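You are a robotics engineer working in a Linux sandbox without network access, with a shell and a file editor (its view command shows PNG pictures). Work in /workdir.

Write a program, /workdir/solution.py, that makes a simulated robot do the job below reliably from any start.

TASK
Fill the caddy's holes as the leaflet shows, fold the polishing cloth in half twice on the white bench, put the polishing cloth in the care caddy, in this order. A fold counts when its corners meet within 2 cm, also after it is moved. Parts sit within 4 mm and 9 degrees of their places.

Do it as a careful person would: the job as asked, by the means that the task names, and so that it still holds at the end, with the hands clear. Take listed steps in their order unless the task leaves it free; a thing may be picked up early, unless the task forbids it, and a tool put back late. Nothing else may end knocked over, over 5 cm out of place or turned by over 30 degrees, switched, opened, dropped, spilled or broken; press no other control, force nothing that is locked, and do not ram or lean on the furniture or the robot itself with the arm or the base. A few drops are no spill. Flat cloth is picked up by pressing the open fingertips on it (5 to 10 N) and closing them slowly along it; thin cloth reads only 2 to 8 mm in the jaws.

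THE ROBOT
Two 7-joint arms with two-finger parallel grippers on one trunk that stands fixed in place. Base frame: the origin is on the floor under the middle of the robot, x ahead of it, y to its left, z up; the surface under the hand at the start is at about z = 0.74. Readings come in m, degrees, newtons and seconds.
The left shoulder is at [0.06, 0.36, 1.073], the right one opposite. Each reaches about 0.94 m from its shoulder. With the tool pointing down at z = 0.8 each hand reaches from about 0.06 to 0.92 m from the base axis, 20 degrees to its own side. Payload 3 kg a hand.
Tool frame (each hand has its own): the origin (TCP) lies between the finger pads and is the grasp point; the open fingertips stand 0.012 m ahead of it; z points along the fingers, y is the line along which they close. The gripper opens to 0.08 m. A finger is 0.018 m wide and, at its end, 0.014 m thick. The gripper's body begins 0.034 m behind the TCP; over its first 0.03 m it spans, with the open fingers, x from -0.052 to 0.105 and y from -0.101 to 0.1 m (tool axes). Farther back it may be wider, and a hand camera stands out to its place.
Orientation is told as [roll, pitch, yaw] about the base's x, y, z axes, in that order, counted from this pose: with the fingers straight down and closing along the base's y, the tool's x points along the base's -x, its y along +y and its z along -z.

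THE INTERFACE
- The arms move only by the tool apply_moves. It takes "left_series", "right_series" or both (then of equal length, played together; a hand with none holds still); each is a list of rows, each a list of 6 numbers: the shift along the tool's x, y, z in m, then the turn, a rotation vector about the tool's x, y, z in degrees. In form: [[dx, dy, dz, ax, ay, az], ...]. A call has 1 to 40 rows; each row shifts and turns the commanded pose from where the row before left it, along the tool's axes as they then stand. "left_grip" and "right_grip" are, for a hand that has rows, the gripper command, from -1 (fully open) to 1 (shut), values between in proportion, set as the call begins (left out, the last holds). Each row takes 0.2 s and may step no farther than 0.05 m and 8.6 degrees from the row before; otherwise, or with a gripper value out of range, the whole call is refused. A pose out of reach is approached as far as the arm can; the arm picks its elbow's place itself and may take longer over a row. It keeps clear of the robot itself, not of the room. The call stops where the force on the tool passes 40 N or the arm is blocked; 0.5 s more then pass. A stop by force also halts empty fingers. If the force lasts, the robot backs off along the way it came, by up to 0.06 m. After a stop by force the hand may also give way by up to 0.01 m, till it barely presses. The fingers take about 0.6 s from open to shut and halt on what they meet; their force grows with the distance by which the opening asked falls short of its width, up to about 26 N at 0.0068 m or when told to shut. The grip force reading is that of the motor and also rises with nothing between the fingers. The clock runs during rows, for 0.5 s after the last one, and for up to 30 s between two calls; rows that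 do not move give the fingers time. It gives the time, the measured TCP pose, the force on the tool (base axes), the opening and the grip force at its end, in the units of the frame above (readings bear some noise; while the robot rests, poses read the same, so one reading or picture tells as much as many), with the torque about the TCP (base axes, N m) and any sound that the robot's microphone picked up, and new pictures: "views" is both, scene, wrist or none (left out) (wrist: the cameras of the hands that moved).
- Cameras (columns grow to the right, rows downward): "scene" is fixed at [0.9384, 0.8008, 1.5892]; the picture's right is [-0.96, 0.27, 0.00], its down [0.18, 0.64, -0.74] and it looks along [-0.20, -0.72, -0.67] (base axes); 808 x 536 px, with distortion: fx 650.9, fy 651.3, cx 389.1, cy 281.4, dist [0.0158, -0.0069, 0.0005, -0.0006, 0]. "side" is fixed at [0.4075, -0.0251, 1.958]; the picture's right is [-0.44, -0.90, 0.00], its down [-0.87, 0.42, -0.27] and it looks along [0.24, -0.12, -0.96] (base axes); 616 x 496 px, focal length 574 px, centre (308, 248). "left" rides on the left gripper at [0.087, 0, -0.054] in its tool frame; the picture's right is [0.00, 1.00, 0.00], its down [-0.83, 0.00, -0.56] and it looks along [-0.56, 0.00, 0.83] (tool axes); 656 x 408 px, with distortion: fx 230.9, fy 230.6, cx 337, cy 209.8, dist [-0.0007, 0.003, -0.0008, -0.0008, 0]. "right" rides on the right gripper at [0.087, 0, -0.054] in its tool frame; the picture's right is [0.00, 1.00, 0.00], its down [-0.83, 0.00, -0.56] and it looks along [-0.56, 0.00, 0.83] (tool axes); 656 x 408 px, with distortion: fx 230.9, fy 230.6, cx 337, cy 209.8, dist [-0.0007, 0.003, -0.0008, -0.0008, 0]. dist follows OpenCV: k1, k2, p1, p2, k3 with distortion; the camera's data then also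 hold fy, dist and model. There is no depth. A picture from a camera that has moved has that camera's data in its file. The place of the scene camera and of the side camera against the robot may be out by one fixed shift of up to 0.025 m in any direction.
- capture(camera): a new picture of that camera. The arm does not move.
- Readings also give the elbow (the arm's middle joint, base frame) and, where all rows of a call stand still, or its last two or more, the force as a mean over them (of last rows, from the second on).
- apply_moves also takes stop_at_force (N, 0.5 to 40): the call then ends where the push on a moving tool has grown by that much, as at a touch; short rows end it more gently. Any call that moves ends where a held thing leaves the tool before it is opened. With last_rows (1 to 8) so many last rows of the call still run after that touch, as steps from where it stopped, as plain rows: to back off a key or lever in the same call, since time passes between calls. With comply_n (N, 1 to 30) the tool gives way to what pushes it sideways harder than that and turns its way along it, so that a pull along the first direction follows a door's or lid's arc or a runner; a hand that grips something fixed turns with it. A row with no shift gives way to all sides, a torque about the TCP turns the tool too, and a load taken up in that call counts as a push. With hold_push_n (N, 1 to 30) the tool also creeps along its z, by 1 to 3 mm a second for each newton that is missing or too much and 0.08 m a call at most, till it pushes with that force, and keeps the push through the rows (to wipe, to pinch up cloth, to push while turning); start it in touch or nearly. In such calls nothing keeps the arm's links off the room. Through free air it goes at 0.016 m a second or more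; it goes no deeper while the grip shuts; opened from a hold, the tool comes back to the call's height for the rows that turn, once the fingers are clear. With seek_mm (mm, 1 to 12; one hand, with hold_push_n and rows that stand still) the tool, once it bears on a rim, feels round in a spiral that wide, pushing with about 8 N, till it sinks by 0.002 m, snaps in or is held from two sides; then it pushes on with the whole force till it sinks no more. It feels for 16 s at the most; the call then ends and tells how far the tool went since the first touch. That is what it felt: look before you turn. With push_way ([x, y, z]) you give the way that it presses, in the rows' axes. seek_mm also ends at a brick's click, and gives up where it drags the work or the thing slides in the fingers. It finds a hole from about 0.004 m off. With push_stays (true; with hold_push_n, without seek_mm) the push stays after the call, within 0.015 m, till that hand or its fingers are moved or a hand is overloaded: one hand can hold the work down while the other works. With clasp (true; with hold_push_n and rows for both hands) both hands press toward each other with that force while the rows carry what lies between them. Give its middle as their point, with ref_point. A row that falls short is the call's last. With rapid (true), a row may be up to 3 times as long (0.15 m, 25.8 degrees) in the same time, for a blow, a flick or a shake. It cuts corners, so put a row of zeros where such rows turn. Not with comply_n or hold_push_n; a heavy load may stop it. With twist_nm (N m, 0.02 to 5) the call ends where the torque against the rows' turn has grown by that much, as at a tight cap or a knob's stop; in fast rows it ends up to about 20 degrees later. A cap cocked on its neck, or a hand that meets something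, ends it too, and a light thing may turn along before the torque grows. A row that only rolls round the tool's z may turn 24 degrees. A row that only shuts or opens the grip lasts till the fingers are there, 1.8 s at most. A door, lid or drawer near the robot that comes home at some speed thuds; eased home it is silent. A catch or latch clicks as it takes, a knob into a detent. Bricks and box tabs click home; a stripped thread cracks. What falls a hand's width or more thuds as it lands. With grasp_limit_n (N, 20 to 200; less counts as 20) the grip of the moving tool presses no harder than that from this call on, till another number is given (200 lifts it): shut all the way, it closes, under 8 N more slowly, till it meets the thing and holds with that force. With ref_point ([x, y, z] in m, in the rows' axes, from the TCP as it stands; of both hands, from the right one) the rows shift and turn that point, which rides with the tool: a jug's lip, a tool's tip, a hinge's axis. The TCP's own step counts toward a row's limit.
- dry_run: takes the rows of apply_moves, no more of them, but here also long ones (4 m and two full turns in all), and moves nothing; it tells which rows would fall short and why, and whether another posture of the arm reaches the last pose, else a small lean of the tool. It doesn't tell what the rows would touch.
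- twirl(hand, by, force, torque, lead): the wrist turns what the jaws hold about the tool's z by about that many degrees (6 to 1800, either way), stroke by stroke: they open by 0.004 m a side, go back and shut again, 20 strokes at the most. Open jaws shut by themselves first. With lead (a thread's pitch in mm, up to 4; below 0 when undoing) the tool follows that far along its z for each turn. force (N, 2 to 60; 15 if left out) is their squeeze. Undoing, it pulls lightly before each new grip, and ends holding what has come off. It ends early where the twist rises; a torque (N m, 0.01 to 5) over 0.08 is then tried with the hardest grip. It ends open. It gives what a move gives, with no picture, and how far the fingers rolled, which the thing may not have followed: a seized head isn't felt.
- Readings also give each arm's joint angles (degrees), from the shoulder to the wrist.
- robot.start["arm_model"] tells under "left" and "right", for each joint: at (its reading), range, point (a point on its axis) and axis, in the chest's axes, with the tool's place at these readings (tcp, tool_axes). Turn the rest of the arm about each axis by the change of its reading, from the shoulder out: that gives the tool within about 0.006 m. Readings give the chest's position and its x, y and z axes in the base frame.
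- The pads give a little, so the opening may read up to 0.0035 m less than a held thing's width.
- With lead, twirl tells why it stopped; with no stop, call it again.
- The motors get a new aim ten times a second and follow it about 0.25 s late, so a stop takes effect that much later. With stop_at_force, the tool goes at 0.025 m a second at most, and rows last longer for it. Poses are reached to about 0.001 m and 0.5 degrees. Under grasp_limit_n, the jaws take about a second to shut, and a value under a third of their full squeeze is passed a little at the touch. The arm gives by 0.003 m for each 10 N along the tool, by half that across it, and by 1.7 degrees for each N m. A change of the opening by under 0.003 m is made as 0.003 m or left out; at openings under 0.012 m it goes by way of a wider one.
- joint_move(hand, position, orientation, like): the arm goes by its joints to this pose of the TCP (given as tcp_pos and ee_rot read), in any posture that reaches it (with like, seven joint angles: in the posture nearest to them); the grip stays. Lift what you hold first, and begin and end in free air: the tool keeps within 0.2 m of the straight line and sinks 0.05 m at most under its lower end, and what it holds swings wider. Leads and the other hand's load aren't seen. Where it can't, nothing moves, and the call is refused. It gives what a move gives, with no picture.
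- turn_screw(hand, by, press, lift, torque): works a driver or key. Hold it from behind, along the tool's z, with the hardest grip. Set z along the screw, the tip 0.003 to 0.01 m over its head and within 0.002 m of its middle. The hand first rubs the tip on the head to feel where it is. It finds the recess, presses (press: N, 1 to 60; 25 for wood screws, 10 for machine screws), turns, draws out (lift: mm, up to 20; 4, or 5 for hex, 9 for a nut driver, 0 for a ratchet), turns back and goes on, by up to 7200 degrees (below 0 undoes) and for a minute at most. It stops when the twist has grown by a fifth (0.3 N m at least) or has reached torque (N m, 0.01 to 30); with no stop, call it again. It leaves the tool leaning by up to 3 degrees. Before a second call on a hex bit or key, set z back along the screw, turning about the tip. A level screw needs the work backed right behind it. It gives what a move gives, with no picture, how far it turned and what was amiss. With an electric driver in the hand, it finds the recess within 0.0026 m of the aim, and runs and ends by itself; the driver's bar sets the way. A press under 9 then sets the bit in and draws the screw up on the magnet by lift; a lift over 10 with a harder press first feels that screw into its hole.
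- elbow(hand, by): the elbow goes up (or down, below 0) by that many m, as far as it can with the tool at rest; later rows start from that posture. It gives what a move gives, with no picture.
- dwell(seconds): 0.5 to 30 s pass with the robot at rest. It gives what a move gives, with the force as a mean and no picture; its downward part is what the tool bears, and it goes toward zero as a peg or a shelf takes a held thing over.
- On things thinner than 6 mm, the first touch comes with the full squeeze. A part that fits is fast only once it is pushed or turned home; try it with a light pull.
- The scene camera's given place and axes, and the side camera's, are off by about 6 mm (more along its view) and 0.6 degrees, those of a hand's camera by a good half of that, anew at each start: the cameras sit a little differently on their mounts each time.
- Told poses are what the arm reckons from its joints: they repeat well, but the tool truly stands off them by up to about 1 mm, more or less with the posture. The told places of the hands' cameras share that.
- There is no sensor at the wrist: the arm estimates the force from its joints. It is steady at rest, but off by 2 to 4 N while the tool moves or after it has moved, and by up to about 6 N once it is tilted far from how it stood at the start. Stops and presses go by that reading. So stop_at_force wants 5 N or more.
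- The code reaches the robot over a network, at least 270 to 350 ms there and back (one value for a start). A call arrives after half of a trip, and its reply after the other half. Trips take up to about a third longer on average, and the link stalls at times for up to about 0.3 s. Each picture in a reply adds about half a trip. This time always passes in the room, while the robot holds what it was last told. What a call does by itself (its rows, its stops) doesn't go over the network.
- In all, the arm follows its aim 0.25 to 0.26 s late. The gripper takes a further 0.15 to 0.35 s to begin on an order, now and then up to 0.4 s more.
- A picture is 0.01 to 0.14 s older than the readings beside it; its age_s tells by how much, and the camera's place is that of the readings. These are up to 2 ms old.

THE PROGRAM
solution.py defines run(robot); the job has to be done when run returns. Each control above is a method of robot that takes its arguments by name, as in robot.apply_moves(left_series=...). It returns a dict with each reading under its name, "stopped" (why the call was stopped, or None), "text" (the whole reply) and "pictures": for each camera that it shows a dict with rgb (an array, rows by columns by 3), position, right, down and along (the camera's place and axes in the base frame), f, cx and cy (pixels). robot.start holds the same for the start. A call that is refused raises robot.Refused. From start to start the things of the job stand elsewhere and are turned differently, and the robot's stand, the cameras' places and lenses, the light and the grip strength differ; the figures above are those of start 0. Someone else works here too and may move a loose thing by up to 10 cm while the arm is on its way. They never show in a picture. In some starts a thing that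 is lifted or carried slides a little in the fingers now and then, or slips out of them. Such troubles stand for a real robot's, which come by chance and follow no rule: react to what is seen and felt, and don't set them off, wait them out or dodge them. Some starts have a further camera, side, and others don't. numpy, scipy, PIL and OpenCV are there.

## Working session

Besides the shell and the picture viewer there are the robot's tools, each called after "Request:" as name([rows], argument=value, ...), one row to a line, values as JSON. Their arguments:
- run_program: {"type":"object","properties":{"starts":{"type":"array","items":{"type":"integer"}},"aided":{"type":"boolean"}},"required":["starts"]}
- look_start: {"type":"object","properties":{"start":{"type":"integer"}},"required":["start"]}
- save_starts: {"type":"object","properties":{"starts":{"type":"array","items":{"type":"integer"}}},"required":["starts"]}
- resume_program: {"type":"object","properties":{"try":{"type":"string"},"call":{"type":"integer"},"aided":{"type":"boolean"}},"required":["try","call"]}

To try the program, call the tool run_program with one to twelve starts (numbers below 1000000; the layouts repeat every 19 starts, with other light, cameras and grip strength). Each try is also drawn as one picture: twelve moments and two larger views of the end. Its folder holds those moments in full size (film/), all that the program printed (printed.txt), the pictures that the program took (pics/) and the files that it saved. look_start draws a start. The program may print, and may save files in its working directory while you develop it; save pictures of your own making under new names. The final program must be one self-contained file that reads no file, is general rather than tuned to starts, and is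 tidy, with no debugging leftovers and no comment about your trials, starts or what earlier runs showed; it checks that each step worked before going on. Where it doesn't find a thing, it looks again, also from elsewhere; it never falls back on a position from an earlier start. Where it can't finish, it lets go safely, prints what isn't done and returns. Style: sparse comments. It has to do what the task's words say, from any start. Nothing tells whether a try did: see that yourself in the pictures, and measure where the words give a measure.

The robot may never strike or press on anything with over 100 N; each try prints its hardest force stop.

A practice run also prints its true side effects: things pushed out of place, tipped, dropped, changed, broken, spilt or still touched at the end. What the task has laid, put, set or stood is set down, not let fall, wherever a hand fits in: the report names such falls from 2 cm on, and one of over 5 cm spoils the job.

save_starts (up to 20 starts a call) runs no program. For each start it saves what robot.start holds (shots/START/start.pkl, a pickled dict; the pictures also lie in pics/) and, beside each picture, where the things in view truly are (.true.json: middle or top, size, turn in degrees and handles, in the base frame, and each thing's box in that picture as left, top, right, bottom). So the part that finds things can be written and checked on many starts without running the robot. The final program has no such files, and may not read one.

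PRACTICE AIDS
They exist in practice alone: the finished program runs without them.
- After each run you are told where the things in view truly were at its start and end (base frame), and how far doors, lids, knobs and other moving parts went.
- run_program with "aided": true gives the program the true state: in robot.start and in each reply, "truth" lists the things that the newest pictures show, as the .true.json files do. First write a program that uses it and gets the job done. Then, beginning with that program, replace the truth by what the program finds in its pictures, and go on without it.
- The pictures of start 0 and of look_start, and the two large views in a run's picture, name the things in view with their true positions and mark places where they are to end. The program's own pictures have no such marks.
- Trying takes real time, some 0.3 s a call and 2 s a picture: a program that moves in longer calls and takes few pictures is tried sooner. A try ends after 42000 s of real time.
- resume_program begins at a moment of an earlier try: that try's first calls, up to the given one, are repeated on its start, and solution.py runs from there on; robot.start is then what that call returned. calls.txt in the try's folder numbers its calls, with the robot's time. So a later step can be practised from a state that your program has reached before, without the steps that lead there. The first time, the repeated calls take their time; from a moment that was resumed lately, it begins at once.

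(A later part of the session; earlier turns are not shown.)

```bash
cd /workdir; ls; wc -l src/*; cat dev/build.sh; cat dev/var.py; cat src/f_cloth.py
```

```text
__pycache__
dev
pics
runs
shots
solution.py
src
src_028
src_029
src_031
start0
v
   86 src/a_head.py
  173 src/b1_view.py
  218 src/b2_parts.py
   50 src/b3_cloth.py
  138 src/c_arms.py
  192 src/d_bench.py
  332 src/e_fill.py
  294 src/f_cloth.py
   26 src/z_run.py
 1509 total
#!/bin/bash
# build.sh  -> dev build (dev/var.py sets variants);  build.sh final -> clean program
cd /workdir
if [ "$1" = final ]; then cat src/*.py | grep -v '#D$' > solution.py
else cat src/a_head.py dev/dbg.py $(ls src/*.py | grep -v a_head) dev/var.py > solution.py; fi
python -m py_compile solution.py && wc -l solution.py


PARTS, CLOTH, DROP, FAIL = True, True, {}, {}
VAR = [dict(MOVE=('part', 'polish bottle', (-0.06, 0.07)), CLOTH=False), dict(MOVE=('part', 'yellow crayon', (0.03, 0.09)), CLOTH=False),
       dict(MOVE=('holder', 'marker', (0.02, 0.08)), CLOTH=False), dict(MOVE=('caddy', 'polish bottle', (0.04, -0.08, 0)), CLOTH=False),
       dict(MOVE=('caddy', 'red crayon', (-0.05, -0.05, 0)), CLOTH=False), dict(MOVE=('tray', '', (-0.05, -0.06, 0))),
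       dict(MOVE=('cloth', 'flat', (0.04, 0.07))), dict(MOVE=('cloth', 'flat', (-0.02, -0.015))), dict(MOVE=('cloth', 'strip', (0.0, 0.05))),
       dict(MOVE=('cloth', 'edge', (0.0, -0.05))), dict(MOVE=('caddy', 'marker', (0.02, 0.03, 0)), CLOTH=False),
       dict(MOVE=('caddy', 'yellow crayon', (0.03, -0.03, 12)), CLOTH=False)]
_begin = DBG.begin
def _b(job, steps):
    steps = _begin(job, steps); kind, key, by = MOVE; todo = [1]
    def once(): return bool(todo) and todo.pop() and (L('# note belief shifted', MOVE) or True)
    plan, carry, see, square = job.plan, job.carry, job.see_cloth, job.take_square
    def plan2(name, home):
        if kind in ('part', 'holder') and name == key and once():
            for n in [name] + ['brush'] * (kind == 'holder'): job.parts[n] = job.parts[n][0] + [*by, 0], Z
            if kind == 'holder': job.holder = job.holder + [*by, 0]
        return plan(name, home)
    def carry2(hand, name, *a):
        if kind == 'caddy' and name == key and once(): job.caddy = job.caddy + by
        return carry(hand, name, *a)
    def see2(*a, **k):
        b = see(*a, **k)
        if kind == 'cloth' and DBG.tag == key and once(): job.cloth = job.cloth + [*by, 0]; return b + [*by, 0]
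        return b
    def square2():
        r = square()
        if kind == 'tray' and once(): job.caddy = job.caddy + by
        return r
    job.plan, job.carry, job.see_cloth, job.take_square = plan2, carry2, see2, square2
    return steps
DBG.begin = _b


# Fingertip paths as advance and height in m, then the share of the scooping roll.
LAY = [(0, 0.135), (0.02, 0.118), (0.045, 0.098), (0.07, 0.075), (0.095, 0.05), (0.118, 0.026), (0.135, 0.012), (0.145, 0.008)]
PEEL = [(0.003, 0.03, 0.15), (0.007, 0.058, 0), (0.02, 0.095, 0), (0.042, 0.122, 0), (0.07, 0.133, 0)]
ARC = [(-0.111, 0.116), (-0.08, 0.1), (-0.058, 0.081), (-0.038, 0.06), (-0.022, 0.039), (-0.01, 0.019), (-0.003, 0.006), (0, 0)]
HANG = [(0.005, 0.025, 0.9), (0.02, 0.06, 0.7), (0.05, 0.1, 0.4), (0.07, 0.135, 0.15), (0.08, 0.17, 0), (0.08, 0.29, 0)]
DRAPE = [(-0.148, 0.128), (-0.118, 0.118), (-0.088, 0.102), (-0.063, 0.082), (-0.04, 0.056), (-0.023, 0.03), (-0.011, 0.01), (0, 0)]
SIDE = 0.302
# The least opening that tells of so many layers in the jaws.
LAYERS = {2: 0.0014, 3: 0.00215, 4: 0.00283}
ROLL, LEAN = 25, 5
STRIP_OVER, SQUARE_OVER, GAP = 0.0163, 0.0228, 0.007
INSET, SPAN, LAND, ASIDE = 0.016, 0.114, 0.012, 0.03
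# The weave's middle line lies this far ahead of the middles of the cloth's wavy left and right edge.
WEAVE = (0.0033, -0.0007)
SHORT = 0.012


def by_tips(p, R):
    return p - TIP * R[:, 2], R


def astride(middle, yaw, half=0.131):
    """Both hands back to back on a line, the left one toward that bearing."""
    return {"left": by_tips(middle + heading(yaw) * half, ori(yaw - 180)), "right": by_tips(middle - heading(yaw) * half, ori(yaw))}


def sideways(hand, roll=0.0, lean=0.0):
    """Jaws closing along x with the camera outward; a roll tips the fingers away from the robot."""
    return about(Y, -ROLL * roll) @ ori(90 if hand == "right" else -90, lean)


def measures(c, length, width, within):
    """Whether the corners span a rectangle of that size."""
    sides = np.sort(norm(c - np.roll(c, 1, 0)))
    return abs(sides - [width, width, length, length]).max() < within


class Folder(Filler):
    """Folds the cloth and lays it in the caddy's tray."""

    def together(self, stands, **options):
        self.follow({h: [s[h] for s in stands] for h in stands[0]}, **options)
        return not self.reading["stopped"] and all(self.near(h, goal, 0.012) for h, goal in stands[-1].items())

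    def has_cloth(self, hands, layers):
        return all(self.width(h) > LAYERS[layers] for h in hands)

    def release(self, hands, opening=0.04):
        DBG.tag = 'loose'  #D
        self.rest(hands, 3, grip=opening)
        self.shift(hands, Z * 0.14, step=0.02)

    def see_cloth(self, yaw=90, z=1.0, level=FLAT):
        """The cloth's border from above."""
        for _ in range(5):
            if self.cloth is None:
                self.cloth = rough_cloth(self.look(SURVEY + [((0.55, 0.15, 1.05), 60)]))
                continue
            view = self.look([(at(self.cloth + heading(yaw) * 0.02, z), yaw)], lean=-20)[0]
            border, area = outline(view, self.cloth, level)
            before, self.cloth = self.cloth, border.mean(0) if area > 0.008 else None
            if self.cloth is not None and norm(self.cloth - before) < 0.04:
                return border
        raise Trouble("the cloth was not found")

    def drag(self, p, yaw, to, turn=0.0):
        """Press the right hand's open fingertips on the cloth and slide it."""
        DBG.tag = 'drag'  #D
        self.travel("right", p + Z * 0.06, ori(yaw), grip=0.08)
        self.go("right", p + Z * (TIP + 0.006), ori(yaw), step=0.02)
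        for _ in range(3):
            self.rest(["right"], 5, hold_push_n=6.5)
            z = self.pose("right")[0][2]
            if z < p[2] + TIP + 0.0025:
                break
        way = [(at(q, z), ori(yaw + turn)) for q in (p + 0.3 * (to - p), to + unit(to - p) * 0.0015)]
        self.follow({"right": way}, step=0.008, turn=4, hold_push_n=6.5)
        self.shift(["right"], Z * 0.08, step=0.02)
        self.cloth = at(to, FLAT) + about(Z, turn) @ at(self.cloth - p, 0)

    def lift_middle(self):
        """Pinch both ends of the flat cloth's middle line and lift it; return that line's middle and bearing."""
        for _ in range(6):
            DBG.tag = 'flat'  #D
            border = self.see_cloth(180, 1.04)
            c = corners(border, 0)
            DBG.cloth('flat', c)  #D
            if not measures(c, SIDE, SIDE, 0.04):
                raise Trouble("the cloth does not lie flat")
            left, right = ((c[i] + c[3 - i]) / 2 + unit(c[3 - i] - c[i]) * WEAVE[i] for i in (0, 1))
            middle, yaw = (left + right) / 2, bearing(left - right)
            lack = 0.012 - ease("right", *astride(middle, yaw)["right"])
            if lack > 0:
                spot = c[1] + unit(middle - c[1]) * 0.075
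                self.drag(spot, yaw + 45, spot + unit(c[1] - middle) * (lack + 0.015))
                continue
            for hand in ("right", "left"):
                self.posture(hand, *ELBOW_OUT[hand])
            DBG.tag = 'pinch'  #D
            for hand in ("right", "left"):
                self.travel(hand, *astride(at(middle, 0.9), yaw, 0.14)[hand], grip=0.04)
            self.together([astride(middle + Z * 0.05, yaw)] * 3, views="wrist")
            if unmoved(self.view("right"), border) and self.together([astride(middle + Z * 0.001, yaw)], step=0.02):
                for count, opening in ((3, None), (1, 0.028), (1, 0.016), (4, 0.0)):
                    self.rest(HANDS, count, grip=opening, hold_push_n=7)
                L('# held', mm([self.width(h) for h in HANDS]))  #D
                way = [astride(middle + Z * z, yaw) for z in (0.015, 0.04, 0.075, 0.11, 0.145, 0.16)]
                if max(map(self.width, HANDS)) < 0.003 and self.has_cloth(HANDS, 2):
                    DBG.tag = 'hoist'  #D
                    if self.together(way) and self.has_cloth(HANDS, 2):
                        return middle, yaw
                    self.together([astride(middle + Z * 0.008, yaw)], step=0.02)
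            L('# pinch again')  #D
            self.release(HANDS, 0.05)
        raise Trouble("the cloth could not be pinched")

    def lane(self):
        """y of the strip's fold: clear of the other things and within the left arm's reach."""
        balls = self.balls()
        balls = balls[(balls[:, 0] < self.edge + np.where(balls[:, 2] > 0.78, 0.385, 0.32)) & (balls[:, 2] > BENCH)]
        y = (balls[:, 1] + balls[:, 3] + np.where(balls[:, 2] > HOLDER_TOP, 0.12, 0.043)).max(initial=-0.05)
        while ease("left", *astride(np.array([self.edge + 0.135, y, FLAT]), 0)["left"]) < 0.02 and y < 0.2:
            y += 0.005
        return y

    def first_fold(self):
        """Lift the middle line and lay the doubled cloth down with one end over the bench's edge."""
        middle, yaw = self.lift_middle()
        hem = np.array([self.edge - STRIP_OVER + 0.1505, self.lane() + 0.155, FLAT])
        way = [astride(middle + (hem + Y * 0.02 - middle) * u + Z * 0.16, yaw * (1 - u)) for u in np.linspace(0, 1, 14)[1:]]
        turned = self.together(way + way[-1:] * 3)
        DBG.tag = 'lay'  #D
        if not (turned and self.together([astride(hem - Y * u + Z * z, 0) for u, z in LAY])):
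            raise Trouble("the doubled cloth could not be laid down")
        self.release(HANDS, 0.05)
        (left, _), (right, _) = self.pose("left"), self.pose("right")
        DBG.tag = 'apart'  #D
        self.together([{"left": (left + a, ori(turn - 180)), "right": (right + b, ori(turn))} for a, b, turn in (
            ([0, 0.08, 0.02], [0, -0.04, 0.06], 10), ([-0.02, 0.2, 0.05], [0.04, -0.06, 0.08], 50), ([-0.06, 0.28, 0.08], [0.1, -0.06, 0.1], 90))])
        self.cloth = hem - Y * 0.08

    def overhang(self, border, y, length):
        """How far cloth of that length overhangs the bench at this y, judged by its near and by its far end."""
        x = border[abs(border[:, 1] - y) < 0.008, 0] - self.edge
        return -x.min(initial=1), length - x.max(initial=0)

    def scoop(self, spots, lean, over, layers):
        """Slip a finger under the cloth where it overhangs the bench's edge, at a y for each hand, and close on it."""
        def stand(out, z, roll=1.0, opening=0.08):
            turns = {h: sideways(h, roll, lean) for h in spots}
            return {h: by_tips(np.array([self.edge - GAP - out, spots[h], FLAT + z]) + R[:, 1] * np.sign(R[0, 1]) * opening / 2, R)
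                    for h, R in turns.items()}

        for hand in spots:
            self.posture(hand, *ELBOW_OUT[hand])
        DBG.tag = 'to scoop'  #D
        ahead = np.clip(self.edge - 0.49, -0.08, 0)
        way = [stand(ahead, 0.16, 0), stand(0.75 * ahead, 0.08, 0), stand(0, 0.03, 0.3), stand(over + 0.01, 0.015, 0.7),
               stand(over + 0.006, -0.021)]
        ready = self.together(way, step=0.025, turn=5)
        DBG.tag = 'scoop'  #D
        if ready and self.together([stand(0.001, -0.021), stand(0, 0.003)], step=0.005):
            for opening in (0.062, 0.044, 0.026):
                self.together([stand(0, 0.003, 1, opening)], step=0.004, grip=opening)
            self.rest(spots, 1, grip=0.013)
            self.rest(spots, 3, grip=0.0)
            DBG.peek(self, spots)  #D
            L('# scooped', mm([self.width(h) for h in spots]))  #D
            if self.has_cloth(spots, layers):
                if self.together([stand(0, 0.012, 0.7, 0.013)] * 3) and self.has_cloth(spots, layers):
                    return True
                L('# lifted short', mm([self.width(h) for h in spots]))  #D
                self.together([stand(0, 0.005, 1, 0.026)], step=0.004)
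            self.rest(spots, 3, grip=0.08)
            self.together(way[3:4], step=0.01)
        self.together(way[2::-1], step=0.02, grip=0.08)
        return False

    def second_fold(self):
        """Take the strip's near corners and lay them on the far ones."""
        wanted = STRIP_OVER
        for attempt in range(10):
            DBG.tag = 'strip'  #D
            border = self.see_cloth()
            c = corners(border, 0)
            DBG.cloth('strip', c)  #D
            if not measures(c, SIDE, SIDE / 2, 0.03):
                raise Trouble("the first fold did not come out even")
            skew, y = bearing(c[2] + c[3] - c[0] - c[1]), c[0, 1] - INSET
            # The raised loop along the fold looks longer from above than it is.
            over, inner = max(self.overhang(border, y, SIDE)), max(self.overhang(border, y - SPAN, SIDE)) - 0.006
            L('# over', mm([over, inner]), 'skew %.1f' % skew, 'edge err', mm(self.edge - DBG.edge()))  #D
            if abs(skew) > 4 or max(abs(over - wanted), 0.4 * abs(inner - wanted)) > 0.0025 + 0.0005 * attempt:
                length = 0.7 * over + 0.3 * inner + self.cloth[0] - self.edge if abs(skew) <= 4 else SIDE / 2
                goal = [self.edge - wanted + length, np.clip(self.cloth[1], self.lane() + 0.07, self.lane() + 0.09), FLAT]
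                self.drag(self.cloth, 90 + skew, np.array(goal), -skew * (abs(skew) > 2))
            elif self.scoop({"right": y - SPAN, "left": y}, LEAN, over + 0.002, 2):
                break
            else:
                wanted = min(wanted + 0.002, STRIP_OVER + 0.005)
        else:
            raise Trouble("the strip's corners could not be gripped")

        def stand(p, roll=0.0):
            return {h: by_tips(p - Y * SPAN * (h == "right"), sideways(h, roll, LEAN)) for h in HANDS}

        start, pull = np.array([self.edge - GAP, y, FLAT]), 0.0
        DBG.cloth('scooped', origin=start)  #D
        while ease("right", *stand(start + X * (0.265 - pull))["right"]) < 0.015 and pull < 0.08:
            pull += 0.005
        DBG.tag = 'lift'  #D
        way = [stand(start + X * (u - pull * z / 0.133) + Z * z, roll) for u, z, roll in PEEL]
        lifted = self.together(way + way[-1:] * 2, step=0.02, views="wrist")
        border, area = outline(self.view("right"), start + X * 0.2)
        if not (lifted and area and self.has_cloth(HANDS, 2)):
            raise Trouble("the strip's corners could not be lifted")
        far = corner(border, 45)
        DBG.cloth('lifted %.3f' % pull, origin=far)  #D
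        end = far - X * (over - GAP + SHORT) - Y * (INSET + 0.001) + Z * LAND
        DBG.tag = 'arc'  #D
        if not self.together([stand(end + X * u + Z * z) for u, z in ARC], step=0.02):
            raise Trouble("the strip's corners could not be brought across")
        DBG.peek(self, HANDS)  #D
        DBG.cloth('landed', origin=far)  #D
        self.release(HANDS)
        self.cloth = far - [0.075, 0.075, 0]

    def take_square(self):
        """Turn the square's loose edges to the robot, slide them over the bench's edge and grip them."""
        DBG.tag = 'square'  #D
        c = corners(self.see_cloth(z=0.95), 0)
        DBG.cloth('square', c)  #D
        if not measures(c, SIDE / 2, SIDE / 2, 0.03):
            raise Trouble("the second fold did not come out even")
        yaw = bearing(c[3] - c[0])
        spot = (c[0] + c[3]) / 2 + heading(yaw - 90) * 0.045
        self.drag(spot, yaw + 90, np.array([self.edge + 0.04 - SQUARE_OVER, self.lane() + 0.085, FLAT]), 90 - yaw)
        wanted = SQUARE_OVER
        for attempt in range(12):
            DBG.tag = 'edge'  #D
            border = self.see_cloth(z=0.95)
            c = corners(border, 0)
            middle, skew = (c[0] + c[1]) / 2, bearing(c[0] - c[1]) - 90
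            # The flap droops, so only the far end tells how long it is.
            over = self.overhang(border, middle[1] + ASIDE, 0.15)[1]
            DBG.cloth('edge %.1f skew %.1f' % (over * 1000, skew), origin=np.array([self.edge, middle[1] + ASIDE, FLAT]))  #D
            excess = over - wanted
            if abs(excess) > 0.0025 + 0.0003 * attempt or abs(skew) > 10:
                spot = middle + heading(skew) * max(0.045, 0.03 + over)
                self.drag(spot, 180 + skew, spot + X * excess, -skew * (abs(skew) > 10))
            elif self.scoop({"right": middle[1] + ASIDE}, 0, over, 4):
                return np.array([self.edge - GAP, middle[1] + ASIDE, FLAT + 0.003]), over - GAP
            else:
                wanted = min(wanted + 0.001, SQUARE_OVER + 0.003)
        raise Trouble("the folded cloth could not be gripped")

    def lay_in_tray(self):
        tips, flap = self.take_square()
        DBG.cloth('scooped4', origin=tips)  #D
        DBG.tag = 'hang'  #D
        self.follow({"right": [by_tips(tips + X * u + Z * z, sideways("right", roll)) for u, z, roll in HANG]}, step=0.025)
        DBG.tag = 'carry'  #D
        yaw = self.caddy[2] % 180
        views = self.look([(at(self.caddy, 1.05) - heading(yaw) * 0.06, yaw)], ())
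        DBG.cloth('hung')  #D
        if rough_caddy(views, [], self.caddy) is not self.caddy:
            L('# note caddy doubted')  #D
            self.renew(self.look_at(at(self.caddy, 0), (), 1.05))
        middle, yaw = self.tray(), self.caddy[2] % 180
        R = ori(yaw)
        end = middle + R[:, 1] * (0.06 - flap) + heading(yaw) * 0.55 * ASIDE + Z * LAND
        way = [by_tips(end + R[:, 1] * u + Z * z, R) for u, z in DRAPE]
        DBG.tag = 'tray'  #D
        if not (self.travel("right", at(way[0][0], 1.04), R, ()) and self.has_cloth(["right"], 3)):
            raise Trouble("the folded cloth could not be carried to the caddy")
        self.follow({"right": [(at(way[0][0], 0.93), R)] * 3 + way}, step=0.02)
        DBG.peek(self, ['right']); DBG.cloth('down')  #D
        self.release(["right"])
        self.cloth = middle
        for _ in range(4):
            DBG.tag = 'end'  #D
            border = self.see_cloth(z=0.97, level=TRAY + 0.005)
            local = (border - middle) @ about(Z, yaw)[:, :2]
            DBG.cloth('END %s %s %s' % (mm(local.min(0)), mm(local.max(0)), round(wrap(yaw - self.caddy[2]))))  #D
            if (abs(local) < TRAY_HALF).all():
                return
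            off = about(Z, yaw)[:, :2] @ (local.min(0) + local.max(0)) / 2
            spot = middle + heading(yaw) * 0.02 + Z * 0.005
            if norm(off) < 0.004 or norm(off) > 0.07:
                break
            self.drag(spot + off, yaw, spot)
        raise Trouble("the cloth does not lie wholly in the caddy's tray")
```

```bash
cd /workdir; cat src/a_head.py src/c_arms.py src/d_bench.py
```

```text
"""Fill the care caddy, fold the polishing cloth twice and lay it in the caddy's tray."""
from collections import namedtuple

import cv2
import numpy as np
from scipy import ndimage
from scipy.optimize import least_squares
from scipy.spatial.transform import Rotation as Rot

X, Y, Z = np.eye(3)
DOWN = np.diag([-1.0, 1.0, -1.0])
HANDS = ("left", "right")
SHOULDER = {"left": np.array([0.06, 0.36, 1.073]), "right": np.array([0.06, -0.36, 1.073])}
BENCH, FLAT, TRAY, SOCKET, HOLDER_TOP, RIM = 0.740, 0.7415, 0.746, 0.748, 0.760, 0.7745
CADDY, HOLDER, TRAY_HALF = (0.266, 0.26), (0.164, 0.036), (0.1, 0.124)
TIP, CAMERA, GAZE = 0.012, np.array([0.087, 0, -0.054]), np.array([-0.56, 0, 0.83])
LEAFLET_SLOPE = 0.635

# Low and high corners of boxes in tool axes that cover a shut finger and the rest of the hand.
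FINGER = np.array([[(-10, 0, -12), (-11, 0, -40)], [(10, 16, 12), (11, 28, -12)]]) / 1000
BODY = np.array([[(-24, -102, -55), (-33, -104, -110), (-53, -23, -110), (0, -20, -110), (-70, -70, -280)],
                 [(24, 102, -34), (33, 104, -50), (0, 23, -38), (107, 20, -35), (70, 70, -110)]]) / 1000

# Lengths in mm. hole: place along the row and radius; hold: grip height and width;
# bands: from, to, radius and colour.
Kind = namedtuple("Kind", "hole hold bands")
KINDS = {
    "polish bottle": Kind((99, 22.1), (110, 24), [(0, 50.3, 21, "blue"), (50.3, 80.8, 21, "label"),
                                                  (80.8, 88, 20.8, "blue"), (100.3, 117, 11.8, "white")]),
    "oil bottle": Kind((44, 18.1), (95, 24), [(0, 34.8, 17, "brown"), (42.3, 65.5, 17, "label"),
                                              (65.5, 74, 16.8, "brown"), (85.8, 102, 11.9, "black")]),
    "marker": Kind((2, 10.2), (80, 19), [(0, 60, 9, "grey"), (60, 96, 9.2, "black")]),
    "brush": Kind((-34, 8.2), (77, 15), [(0, 71, 6.9, "green"), (87.6, 102.3, 7.3, "cream")]),
    "red crayon": Kind((-70, 11.2), (51, 20), [(0, 58, 10, "red"), (58, 72, 8.4, "black")]),
    "yellow crayon": Kind((-108, 11.2), (51, 20), [(0, 58, 10, "yellow"), (58, 72, 8.4, "tan")]),
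}


class Trouble(Exception):
    pass


def unit(v):
    return v / np.maximum(np.linalg.norm(v, axis=-1, keepdims=True), 1e-9)


def norm(v):
    return np.linalg.norm(v, axis=-1)


def at(p, z):
    return np.array([p[0], p[1], z])


def heading(deg):
    a = np.radians(deg)
    return np.stack([np.cos(a), np.sin(a), 0 * a], -1)


def bearing(v):
    return np.degrees(np.arctan2(v[1], v[0]))


def wrap(deg):
    return (deg + 180) % 360 - 180


def about(axis, deg):
    return Rot.from_rotvec(unit(axis) * np.radians(deg)).as_matrix()


def ori(yaw, lean=0.0):
    """Tool axes; a positive lean tips the fingers away from the camera's side."""
    return Rot.from_euler("yz", [-lean, yaw], degrees=True).as_matrix() @ DOWN


def angle_between(a, b):
    return np.degrees(Rot.from_matrix(a.T @ b).magnitude())


def height(name):
    return KINDS[name].bands[-1][1] / 1000


def radius(name):
    return KINDS[name].bands[0][2] / 1000


class Arms:
    """Absolute poses on top of the robot's relative rows."""

    def __init__(self, robot):
        self.robot, self.reading, self.asked = robot, robot.start, dict.fromkeys(HANDS, 0.08)

    def pose(self, hand):
        turn = Rot.from_euler("xyz", self.reading[hand + "_ee_rot"], degrees=True)
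        return np.array(self.reading[hand + "_tcp_pos"]), turn.as_matrix() @ DOWN

    def width(self, hand):
        return self.reading[hand + "_grip_width"]

    def rows(self, ways, step, turn):
        now = {h: self.pose(h) for h in ways}
        rows = {h: [] for h in ways}
        for goals in zip(*ways.values()):
            legs = {h: (p - now[h][0], Rot.from_matrix(now[h][1].T @ R).as_rotvec()) for h, (p, R) in zip(ways, goals)}
            n = max(1, *(int(np.ceil(max(norm(s) / step, np.degrees(norm(w)) / turn))) for s, w in legs.values()))
            for h, (shift, w) in legs.items():
                for i in range(n):
                    axes = now[h][1] @ Rot.from_rotvec(w * i / n).as_matrix()
                    rows[h].append([*(shift @ axes / n).tolist(), *(np.degrees(w) / n).tolist()])
            now = dict(zip(ways, goals))
        return rows

    def play(self, rows, grip=None, **options):
        """grip: the opening asked, in m."""
        for h in rows if grip is not None else ():
            self.asked[h], options[h + "_grip"] = grip, float(np.clip(1 - grip / 0.04, -1, 1))
        for i in range(0, len(next(iter(rows.values()))), 40):
            self.reading = self.robot.apply_moves(**{h + "_series": r[i:i + 40] for h, r in rows.items()}, **options)
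            DBG.call(self.reading, rows)  #D
            if self.reading["stopped"]:
                return False
        return True

    def follow(self, ways, step=0.04, turn=8.0, **options):
        """Move through the poses; tell whether the last one was reached."""
        done = self.play(self.rows(ways, step, turn), **options)
        if done and not all(self.near(h, way[-1]) for h, way in ways.items()): L('!! short', DBG.tag, [(mm(self.pose(h)[0] - w[-1][0]), round(angle_between(self.pose(h)[1], w[-1][1]))) for h, w in ways.items()])  #D
        return done and all(self.near(h, way[-1]) for h, way in ways.items())

    def near(self, hand, goal, within=0.005):
        p, R = self.pose(hand)
        return norm(p - goal[0]) < within and angle_between(R, goal[1]) < 4

    def go(self, hand, p, R, **options):
        return self.follow({hand: [(p, R)]}, **options)

    def shift(self, hands, by, **options):
        return self.follow({h: [(self.pose(h)[0] + by, self.pose(h)[1])] for h in hands}, **options)

    def rest(self, hands, count, **options):
        return self.play({h: [[0.0] * 6] * count for h in hands}, **options)

    def reaches(self, hand, way):
        rows = self.rows({hand: way}, 0.3, 45.0)[hand]
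        try:
            return "every row is in reach" in self.robot.dry_run(**{hand + "_series": rows})["text"]
        except self.robot.Refused:
            return False


def hand_gap(p, R, opening, balls):
    """Distance from the hand to the balls (x, y, z, radius), and from its body to the bench."""
    low, high = np.hstack([np.add(FINGER, [0, opening / 2, 0]), BODY])
    q = (balls[:, :3] - p) @ R
    q[:, 1] = abs(q[:, 1])
    gap = norm(np.maximum(np.maximum(low - q[:, None], q[:, None] - high), 0)).min(1) - balls[:, 3]
    return min(gap.min(initial=1), p[2] + np.minimum(*BODY * R[2]).sum(1).min() - BENCH)


def clear(p, R, load, balls):
    """Whether the hand, and a held part even if it has slid down, keep away from the balls."""
    near = balls[norm(balls[:, :3] - p) < 0.3]
    if not load:
        return hand_gap(p, R, 0.05, near) > 0.018
    own = part_balls(load[0], p + R @ load[1], R @ load[2])[::2]
    own = np.vstack([own, own - [0, 0, 0.025 - radius(load[0]), 0]])
    gap = (norm(own[:, None, :3] - near[:, :3]) - own[:, 3:] - near[:, 3]).min(initial=1)
    return min(gap, hand_gap(p, R, 2 * radius(load[0]), near)) > 0.01


def in_sight(p, R, points, balls):
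    """Whether the hand's camera looks down on the points with no ball in between."""
    eye = p + R @ CAMERA
    rays = points - eye
    if (unit(rays) @ R @ GAZE).min() < 0.79 or unit(rays)[:, 2].mean() > -0.55:
        return False
    along = np.clip((balls[:, :3] - eye) @ rays.T / (rays ** 2).sum(1), 0, 1)
    return (norm(eye + along[..., None] * rays - balls[:, None, :3]) > balls[:, 3:]).all()


def wrist_place(hand, p, R):
    z = R[:, 2]
    out = p - 0.21 * z - SHOULDER[hand]
    return p - 0.21 * z - 0.088 * unit(out - (out @ z) * z)


def ease(hand, p, R):
    """How far (m, roughly) a pose is from the arm's full stretch, full fold and straight wrist."""
    wrist = wrist_place(hand, p, R) - SHOULDER[hand]
    span = norm(wrist)
    if span > 0.719:
        return 0.719 - span
    bend = np.arccos(np.clip((span ** 2 + 0.393 ** 2 - 0.327 ** 2) / (2 * span * 0.393), -1, 1)) - 0.21
    forearm = about(np.cross(Z, wrist), np.degrees(bend)) @ unit(wrist)
    return min(0.719 - span, span - 0.25, 0.1 * np.arccos(np.clip(forearm @ R[:, 2], -1, 1)))


def drawn_in(hand, p, R, margin):
    """The pose, moved toward the shoulder as far as the arm's reach demands."""
    while ease(hand, p, R) < margin and norm((p - SHOULDER[hand])[:2]) > 0.5:
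        p = p - unit(at(p - SHOULDER[hand], 0)) * 0.01
    return p, R


def yaw_range(hand, p):
    middle = bearing(p - SHOULDER[hand]) + (45 if hand == "right" else -45)
    return middle - 150, middle + 150


def sweep(hand, a, b, turn=45.0, step=1.0, bow=0.0):
    """Poses from a to b, bowed out to the left, that roll the wrist the way its range allows."""
    ends = []
    for p, R in (a, b):
        lean = Rot.from_rotvec(unit(np.cross(R[:, 2], Z)) * np.arccos(np.clip(-R[2, 2], -1, 1)))
        middle = np.mean(yaw_range(hand, p))
        yaw = middle + wrap(bearing(-lean.inv().apply(R[:, 0])) - middle)
        ends.append(np.r_[p, lean.as_rotvec(degrees=True) @ about(Z, yaw), yaw])
    change = ends[1] - ends[0]
    count = int(max(norm(change[3:]) / turn, norm(change[:3]) / step)) + 2
    aside = np.outer(np.sin(np.linspace(0, np.pi, count)), np.cross(Z, unit(at(change, 0)))) * bow
    return [(x[:3] + out, about(Z, x[6]) @ about(x[3:6], norm(x[3:6])) @ DOWN)
            for x, out in zip(np.linspace(*ends, count), aside)]


PARK = {"left": (np.array([0.5, 0.48, 1.06]), ori(-60)), "right": (np.array([0.5, -0.48, 1.06]), ori(60))}
# Postures as place, yaw and joint angles. With the elbow out the wrist stays bent low down near the trunk.
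ELBOW_UP = {hand: ([0.575, y, 1.06], 0, [0, -5, 0, 125, 0, 60, 0]) for hand, y in zip(HANDS, (0.33, -0.33))}
ELBOW_OUT = {"left": ([0.5, 0.3, 1.0], -90, [-87, 63, 106, 138, -61, 80, -38]),
             "right": ([0.5, -0.12, 1.0], 90, [-59, 52, 98, 129, -55, 73, -23])}
SURVEY = [((0.62, -0.02, 1.04), -65), ((0.66, 0, 1.04), 0), ((0.66, -0.3, 1.04), 0), ((0.66, -0.26, 1.04), 90),
          ((0.7, -0.2, 1.05), 170)]
BENCH_BOX = (0.3, 1.0, -0.55, 0.4)


def around(spot, reach):
    return spot[0] - reach, spot[0] + reach, spot[1] - reach, spot[1] + reach


class Bench(Arms):
    """What is known of the things on the bench, and moving and looking among them."""

    def __init__(self, robot):
        super().__init__(robot)
        self.fix = {h: np.zeros(6) for h in HANDS}
        self.parts, self.seated = {}, []
        self.caddy = self.holder = self.leaflet = self.edge = self.cloth = None

    def view(self, hand):
        return View(self.reading["pictures"][hand], self.fix[hand], self.pose(hand), self.width(hand))

    def tray(self):
        return at(self.caddy, TRAY) - heading(self.caddy[2]) * 0.03

    def balls(self, skip=None):
        poses = {**self.parts, **{n: (hole_place(self.caddy, n, SOCKET), Z) for n in self.seated}}
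        balls = [part_balls(n, *pose) for n, pose in poses.items() if n != skip]
        for depth in (0.002, 0.014, 0.026) if self.caddy is not None else ():
            middle, row, side = at(self.caddy, RIM - depth), heading(self.caddy[2]), heading(self.caddy[2] + 90)
            balls += [slab_balls(middle + row * 0.102, row * 0.03, side * 0.128), slab_balls(middle - row * 0.131, row * 0.002, side * 0.128)]
            balls += [slab_balls(middle + side * s, row * 0.131, side * 0.002) for s in (-0.127, 0.127)]
        for depth in (0.002, 0.012) if self.holder is not None else ():
            balls.append(slab_balls(at(self.holder, HOLDER_TOP - depth), heading(self.holder[2]) * 0.081, heading(self.holder[2] + 90) * 0.017))
        return np.vstack(balls + [[[0, 0, 0, 0]] if self.leaflet is None else self.leaflet])

    def travel(self, hand, p, R, load=None, **options):
        """Cross at the lowest clear height; load is a held part with its foot and axis in tool axes."""
        here, turned = self.pose(hand)
        balls = self.balls(load and load[0])
        routes = grid(np.arange(min(here[2], p[2]), 1.1, 0.01), np.arange(-5, 6) * 0.02 if load else [0]).reshape(-1, 2)
        inner = np.minimum(here, p) - [0.005, 0.02, 0.005]
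        for z, bow in [*routes[np.argsort(abs(routes) @ [1, 0.3])], (1.1, 0)]:
            ends = (at(here, max(z, here[2])), turned), (at(p, max(z, p[2])), R)
            way = sweep(hand, *ends, 10, 0.02, bow)[1:-1]
            if bow and any(ease(hand, *pose) < 0.005 or (pose[0] < np.minimum(inner, [self.edge + 0.1, 1, 1])).any() for pose in way):
                continue
            if all(clear(*pose, load, balls) for pose in way):
                break
        first, *between, last = sweep(hand, *ends, 45, 0.045 if bow else 1, bow)
        return self.follow({hand: [first, *(drawn_in(hand, *pose, 0.005) for pose in between), last] + [(p, R)] * 3},
                           step=0.025 if load else 0.04, **options)

    def park(self, hand):
        if not self.near(hand, PARK[hand], 0.03):
            self.shift([hand], Z * max(0.0, 0.96 - self.pose(hand)[0][2]))
            self.unwind(hand)
            self.travel(hand, *PARK[hand], grip=0.08)

    def posture(self, hand, p, yaw, joints):
        DBG.tag = 'ready'  #D
        self.travel(hand, np.array(p), ori(yaw), grip=0.08)
        try:
            self.reading = self.robot.joint_move(hand=hand, position=p, orientation=[0, 0, yaw], like=joints)
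            DBG.call(self.reading, [hand])  #D
        except self.robot.Refused:
            L('# note refused', traceback.format_exc()[-200:])  #D
            pass

    def unwind(self, hand, swing=180):
        """Return to the usual posture if the wrist has flipped over or the elbow has swung out by more degrees."""
        joints = self.reading[hand + "_joint angles"]
        if abs(joints[4]) - joints[5] > 110 or abs(joints[2]) > swing:
            if swing == 180: L('# note unwind', hand, joints)  #D
            self.posture(hand, *ELBOW_UP[hand])

    def look(self, stands, load=None, lean=-5):
        """Views of the right hand's camera; with no load given the hand opens."""
        self.park("left")
        if load is None:
            self.unwind("right")
        views = []
        for p, yaw in stands:
            p, R = drawn_in("right", np.array(p), ori(yaw, lean), 0.02)
            while hand_gap(p, R, 0.08, self.balls()) < 0.03:
                p = p + [-0.01, 0, 0.005]
            if not self.travel("right", p, R, load, grip=0.08 if load is None else None, views="wrist"):
                self.rest(["right"], 2, views="wrist")
            views.append(self.view("right"))
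        return views

    def look_at(self, spot, load=None, z=0.98):
        yaws = (-50, 40, 130)
        return self.look([(at(spot - heading(yaw) * 0.05, z), yaw) for yaw in yaws], load)

    def survey(self):
        views = [self.view("right")]
        for shift in (0, -0.08, 0.08):
            views += self.look([(np.add(p, [0, shift, 0]), yaw) for p, yaw in SURVEY])
            if self.find_caddy(views, calibrate=True) or self.find_caddy(views, rough_caddy(views, KINDS), True):
                self.leaflet = find_leaflet(views) if self.leaflet is None else self.leaflet
                self.locate(views, BENCH_BOX, [n for n in KINDS if n not in self.parts])
                self.edge = find_edge(views)
                if len(self.parts) == len(KINDS) and self.leaflet is not None and self.edge:
                    break
        else:
            raise Trouble("the caddy, its parts, the leaflet and the bench's edge were not all found")
        self.cloth = rough_cloth(views)
        marker, brush = self.parts["marker"][0], self.parts["brush"][0]
        self.holder = np.r_[(0.75 * marker + 0.25 * brush)[:2], bearing(brush - marker)]

    def find_caddy(self, views, guess=None, calibrate=False):
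        """Update the caddy's pose from its empty holes; tell whether they are where expected."""
        caddy = self.caddy if guess is None else guess
        if caddy is None:
            return False
        empty = [n for n in KINDS if n not in self.seated]
        for within in (0.008, 0.003):
            seen = [(v, n, spot_hole(v, hole_place(caddy, n), KINDS[n].hole[1] / 1000, within)) for v in views for n in empty]
            seen = [s for s in seen if s[2] is not None]
            if len({s[1] for s in seen}) < (1 if len(views) == 1 else (len(empty) + 1) // 2):
                return False
            caddy = fit_caddy(seen, caddy, self.fix["right"] if calibrate else None)
        self.caddy = caddy
        return True

    def follow_caddy(self, views):
        """Update the caddy's pose, even if it has been moved."""
        empty = [n for n in KINDS if n not in self.seated]
        return self.find_caddy(views) or self.find_caddy(views, rough_caddy(views, empty, self.caddy))

    def renew(self, views):
        """Follow the filled caddy and the holder, if they have been moved."""
        self.caddy = rough_caddy(views, [], self.caddy)
        DBG.place('caddy', self.caddy)  #D
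        self.holder = find_box(views, HOLDER_TOP, HOLDER, self.holder, beside=self.caddy)
        DBG.place('holder', self.holder)  #D

    def floors(self, name, spots):
        inside = (abs((spots - at(self.caddy, 0)) @ about(Z, self.caddy[2])) < 0.13).all(1)
        if name in ("marker", "brush"):
            return np.vstack([spots + Z * TRAY, spots[~inside & (self.holder is not None)] + Z * BENCH])
        return spots + Z * np.where(inside, TRAY, BENCH)[:, None]

    def locate(self, views, box, names, least=0.45):
        """Find the parts, standing or lying; return those that were found."""
        found = []
        for name in names:
            taken = [part_balls(n, *self.parts[n]) for n in self.parts if n in found or n not in names]
            taken += [part_balls(n, hole_place(self.caddy, n, SOCKET), Z) for n in self.seated]
            taken = np.vstack(taken + [[[0, 0, 0, 0]] if self.leaflet is None else self.leaflet])
            best = seek_part(views, name, box, False, taken, self.floors)
            if best[2] < 0.6:
                askew = seek_part(views, name, box if best[2] < 0.48 else around(best[0], 0.06), True, taken, self.floors)
                DBG.part('  up', name, *best); DBG.part('  askew', name, *askew)  #D
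                # Stains pass for a lying part more easily, except for the oil bottle, which shows faintly against wood.
                best = askew if askew[2] > max(best[2] + 0.04, least + 0.12 * (name != "oil bottle")) else best
            DBG.part('locate', name, *best)  #D
            if best[2] > least:
                self.parts[name] = best[:2]
                found.append(name)
        return found

    def search(self, name, spot):
        """Look for a part around the spot, and failing that over the whole bench."""
        DBG.tag = 'search ' + name  #D
        self.parts.pop(name, None)
        for wide, least in ((False, 0.45), (True, 0.45), (False, 0.36), (True, 0.36)):
            views = self.look(SURVEY) if wide else self.look_at(spot)
            self.follow_caddy(views)
            hole = hole_place(self.caddy, name, SOCKET)
            if refine_part(views, name, hole, Z, 0.002)[2] > 0.33:
                self.parts[name] = hole, Z
                return
            box = BENCH_BOX if wide else around(spot, 0.2)
            if not self.locate(views, box, [name], least):
                continue
            self.locate(views, box, [n for n in self.parts if n != name and norm((self.parts[n][0] - spot)[:2]) < 0.15])
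            foot, axis = self.parts[name]
            middle = foot + axis * height(name) / 2
            if axis[2] > 0.99 and not wide:
                return
            if self.locate(self.look_at(middle, z=0.94), around(middle, 0.08), [name], least - 0.04):
                return
            del self.parts[name]
        raise Trouble(f"the {name} was not found")
```

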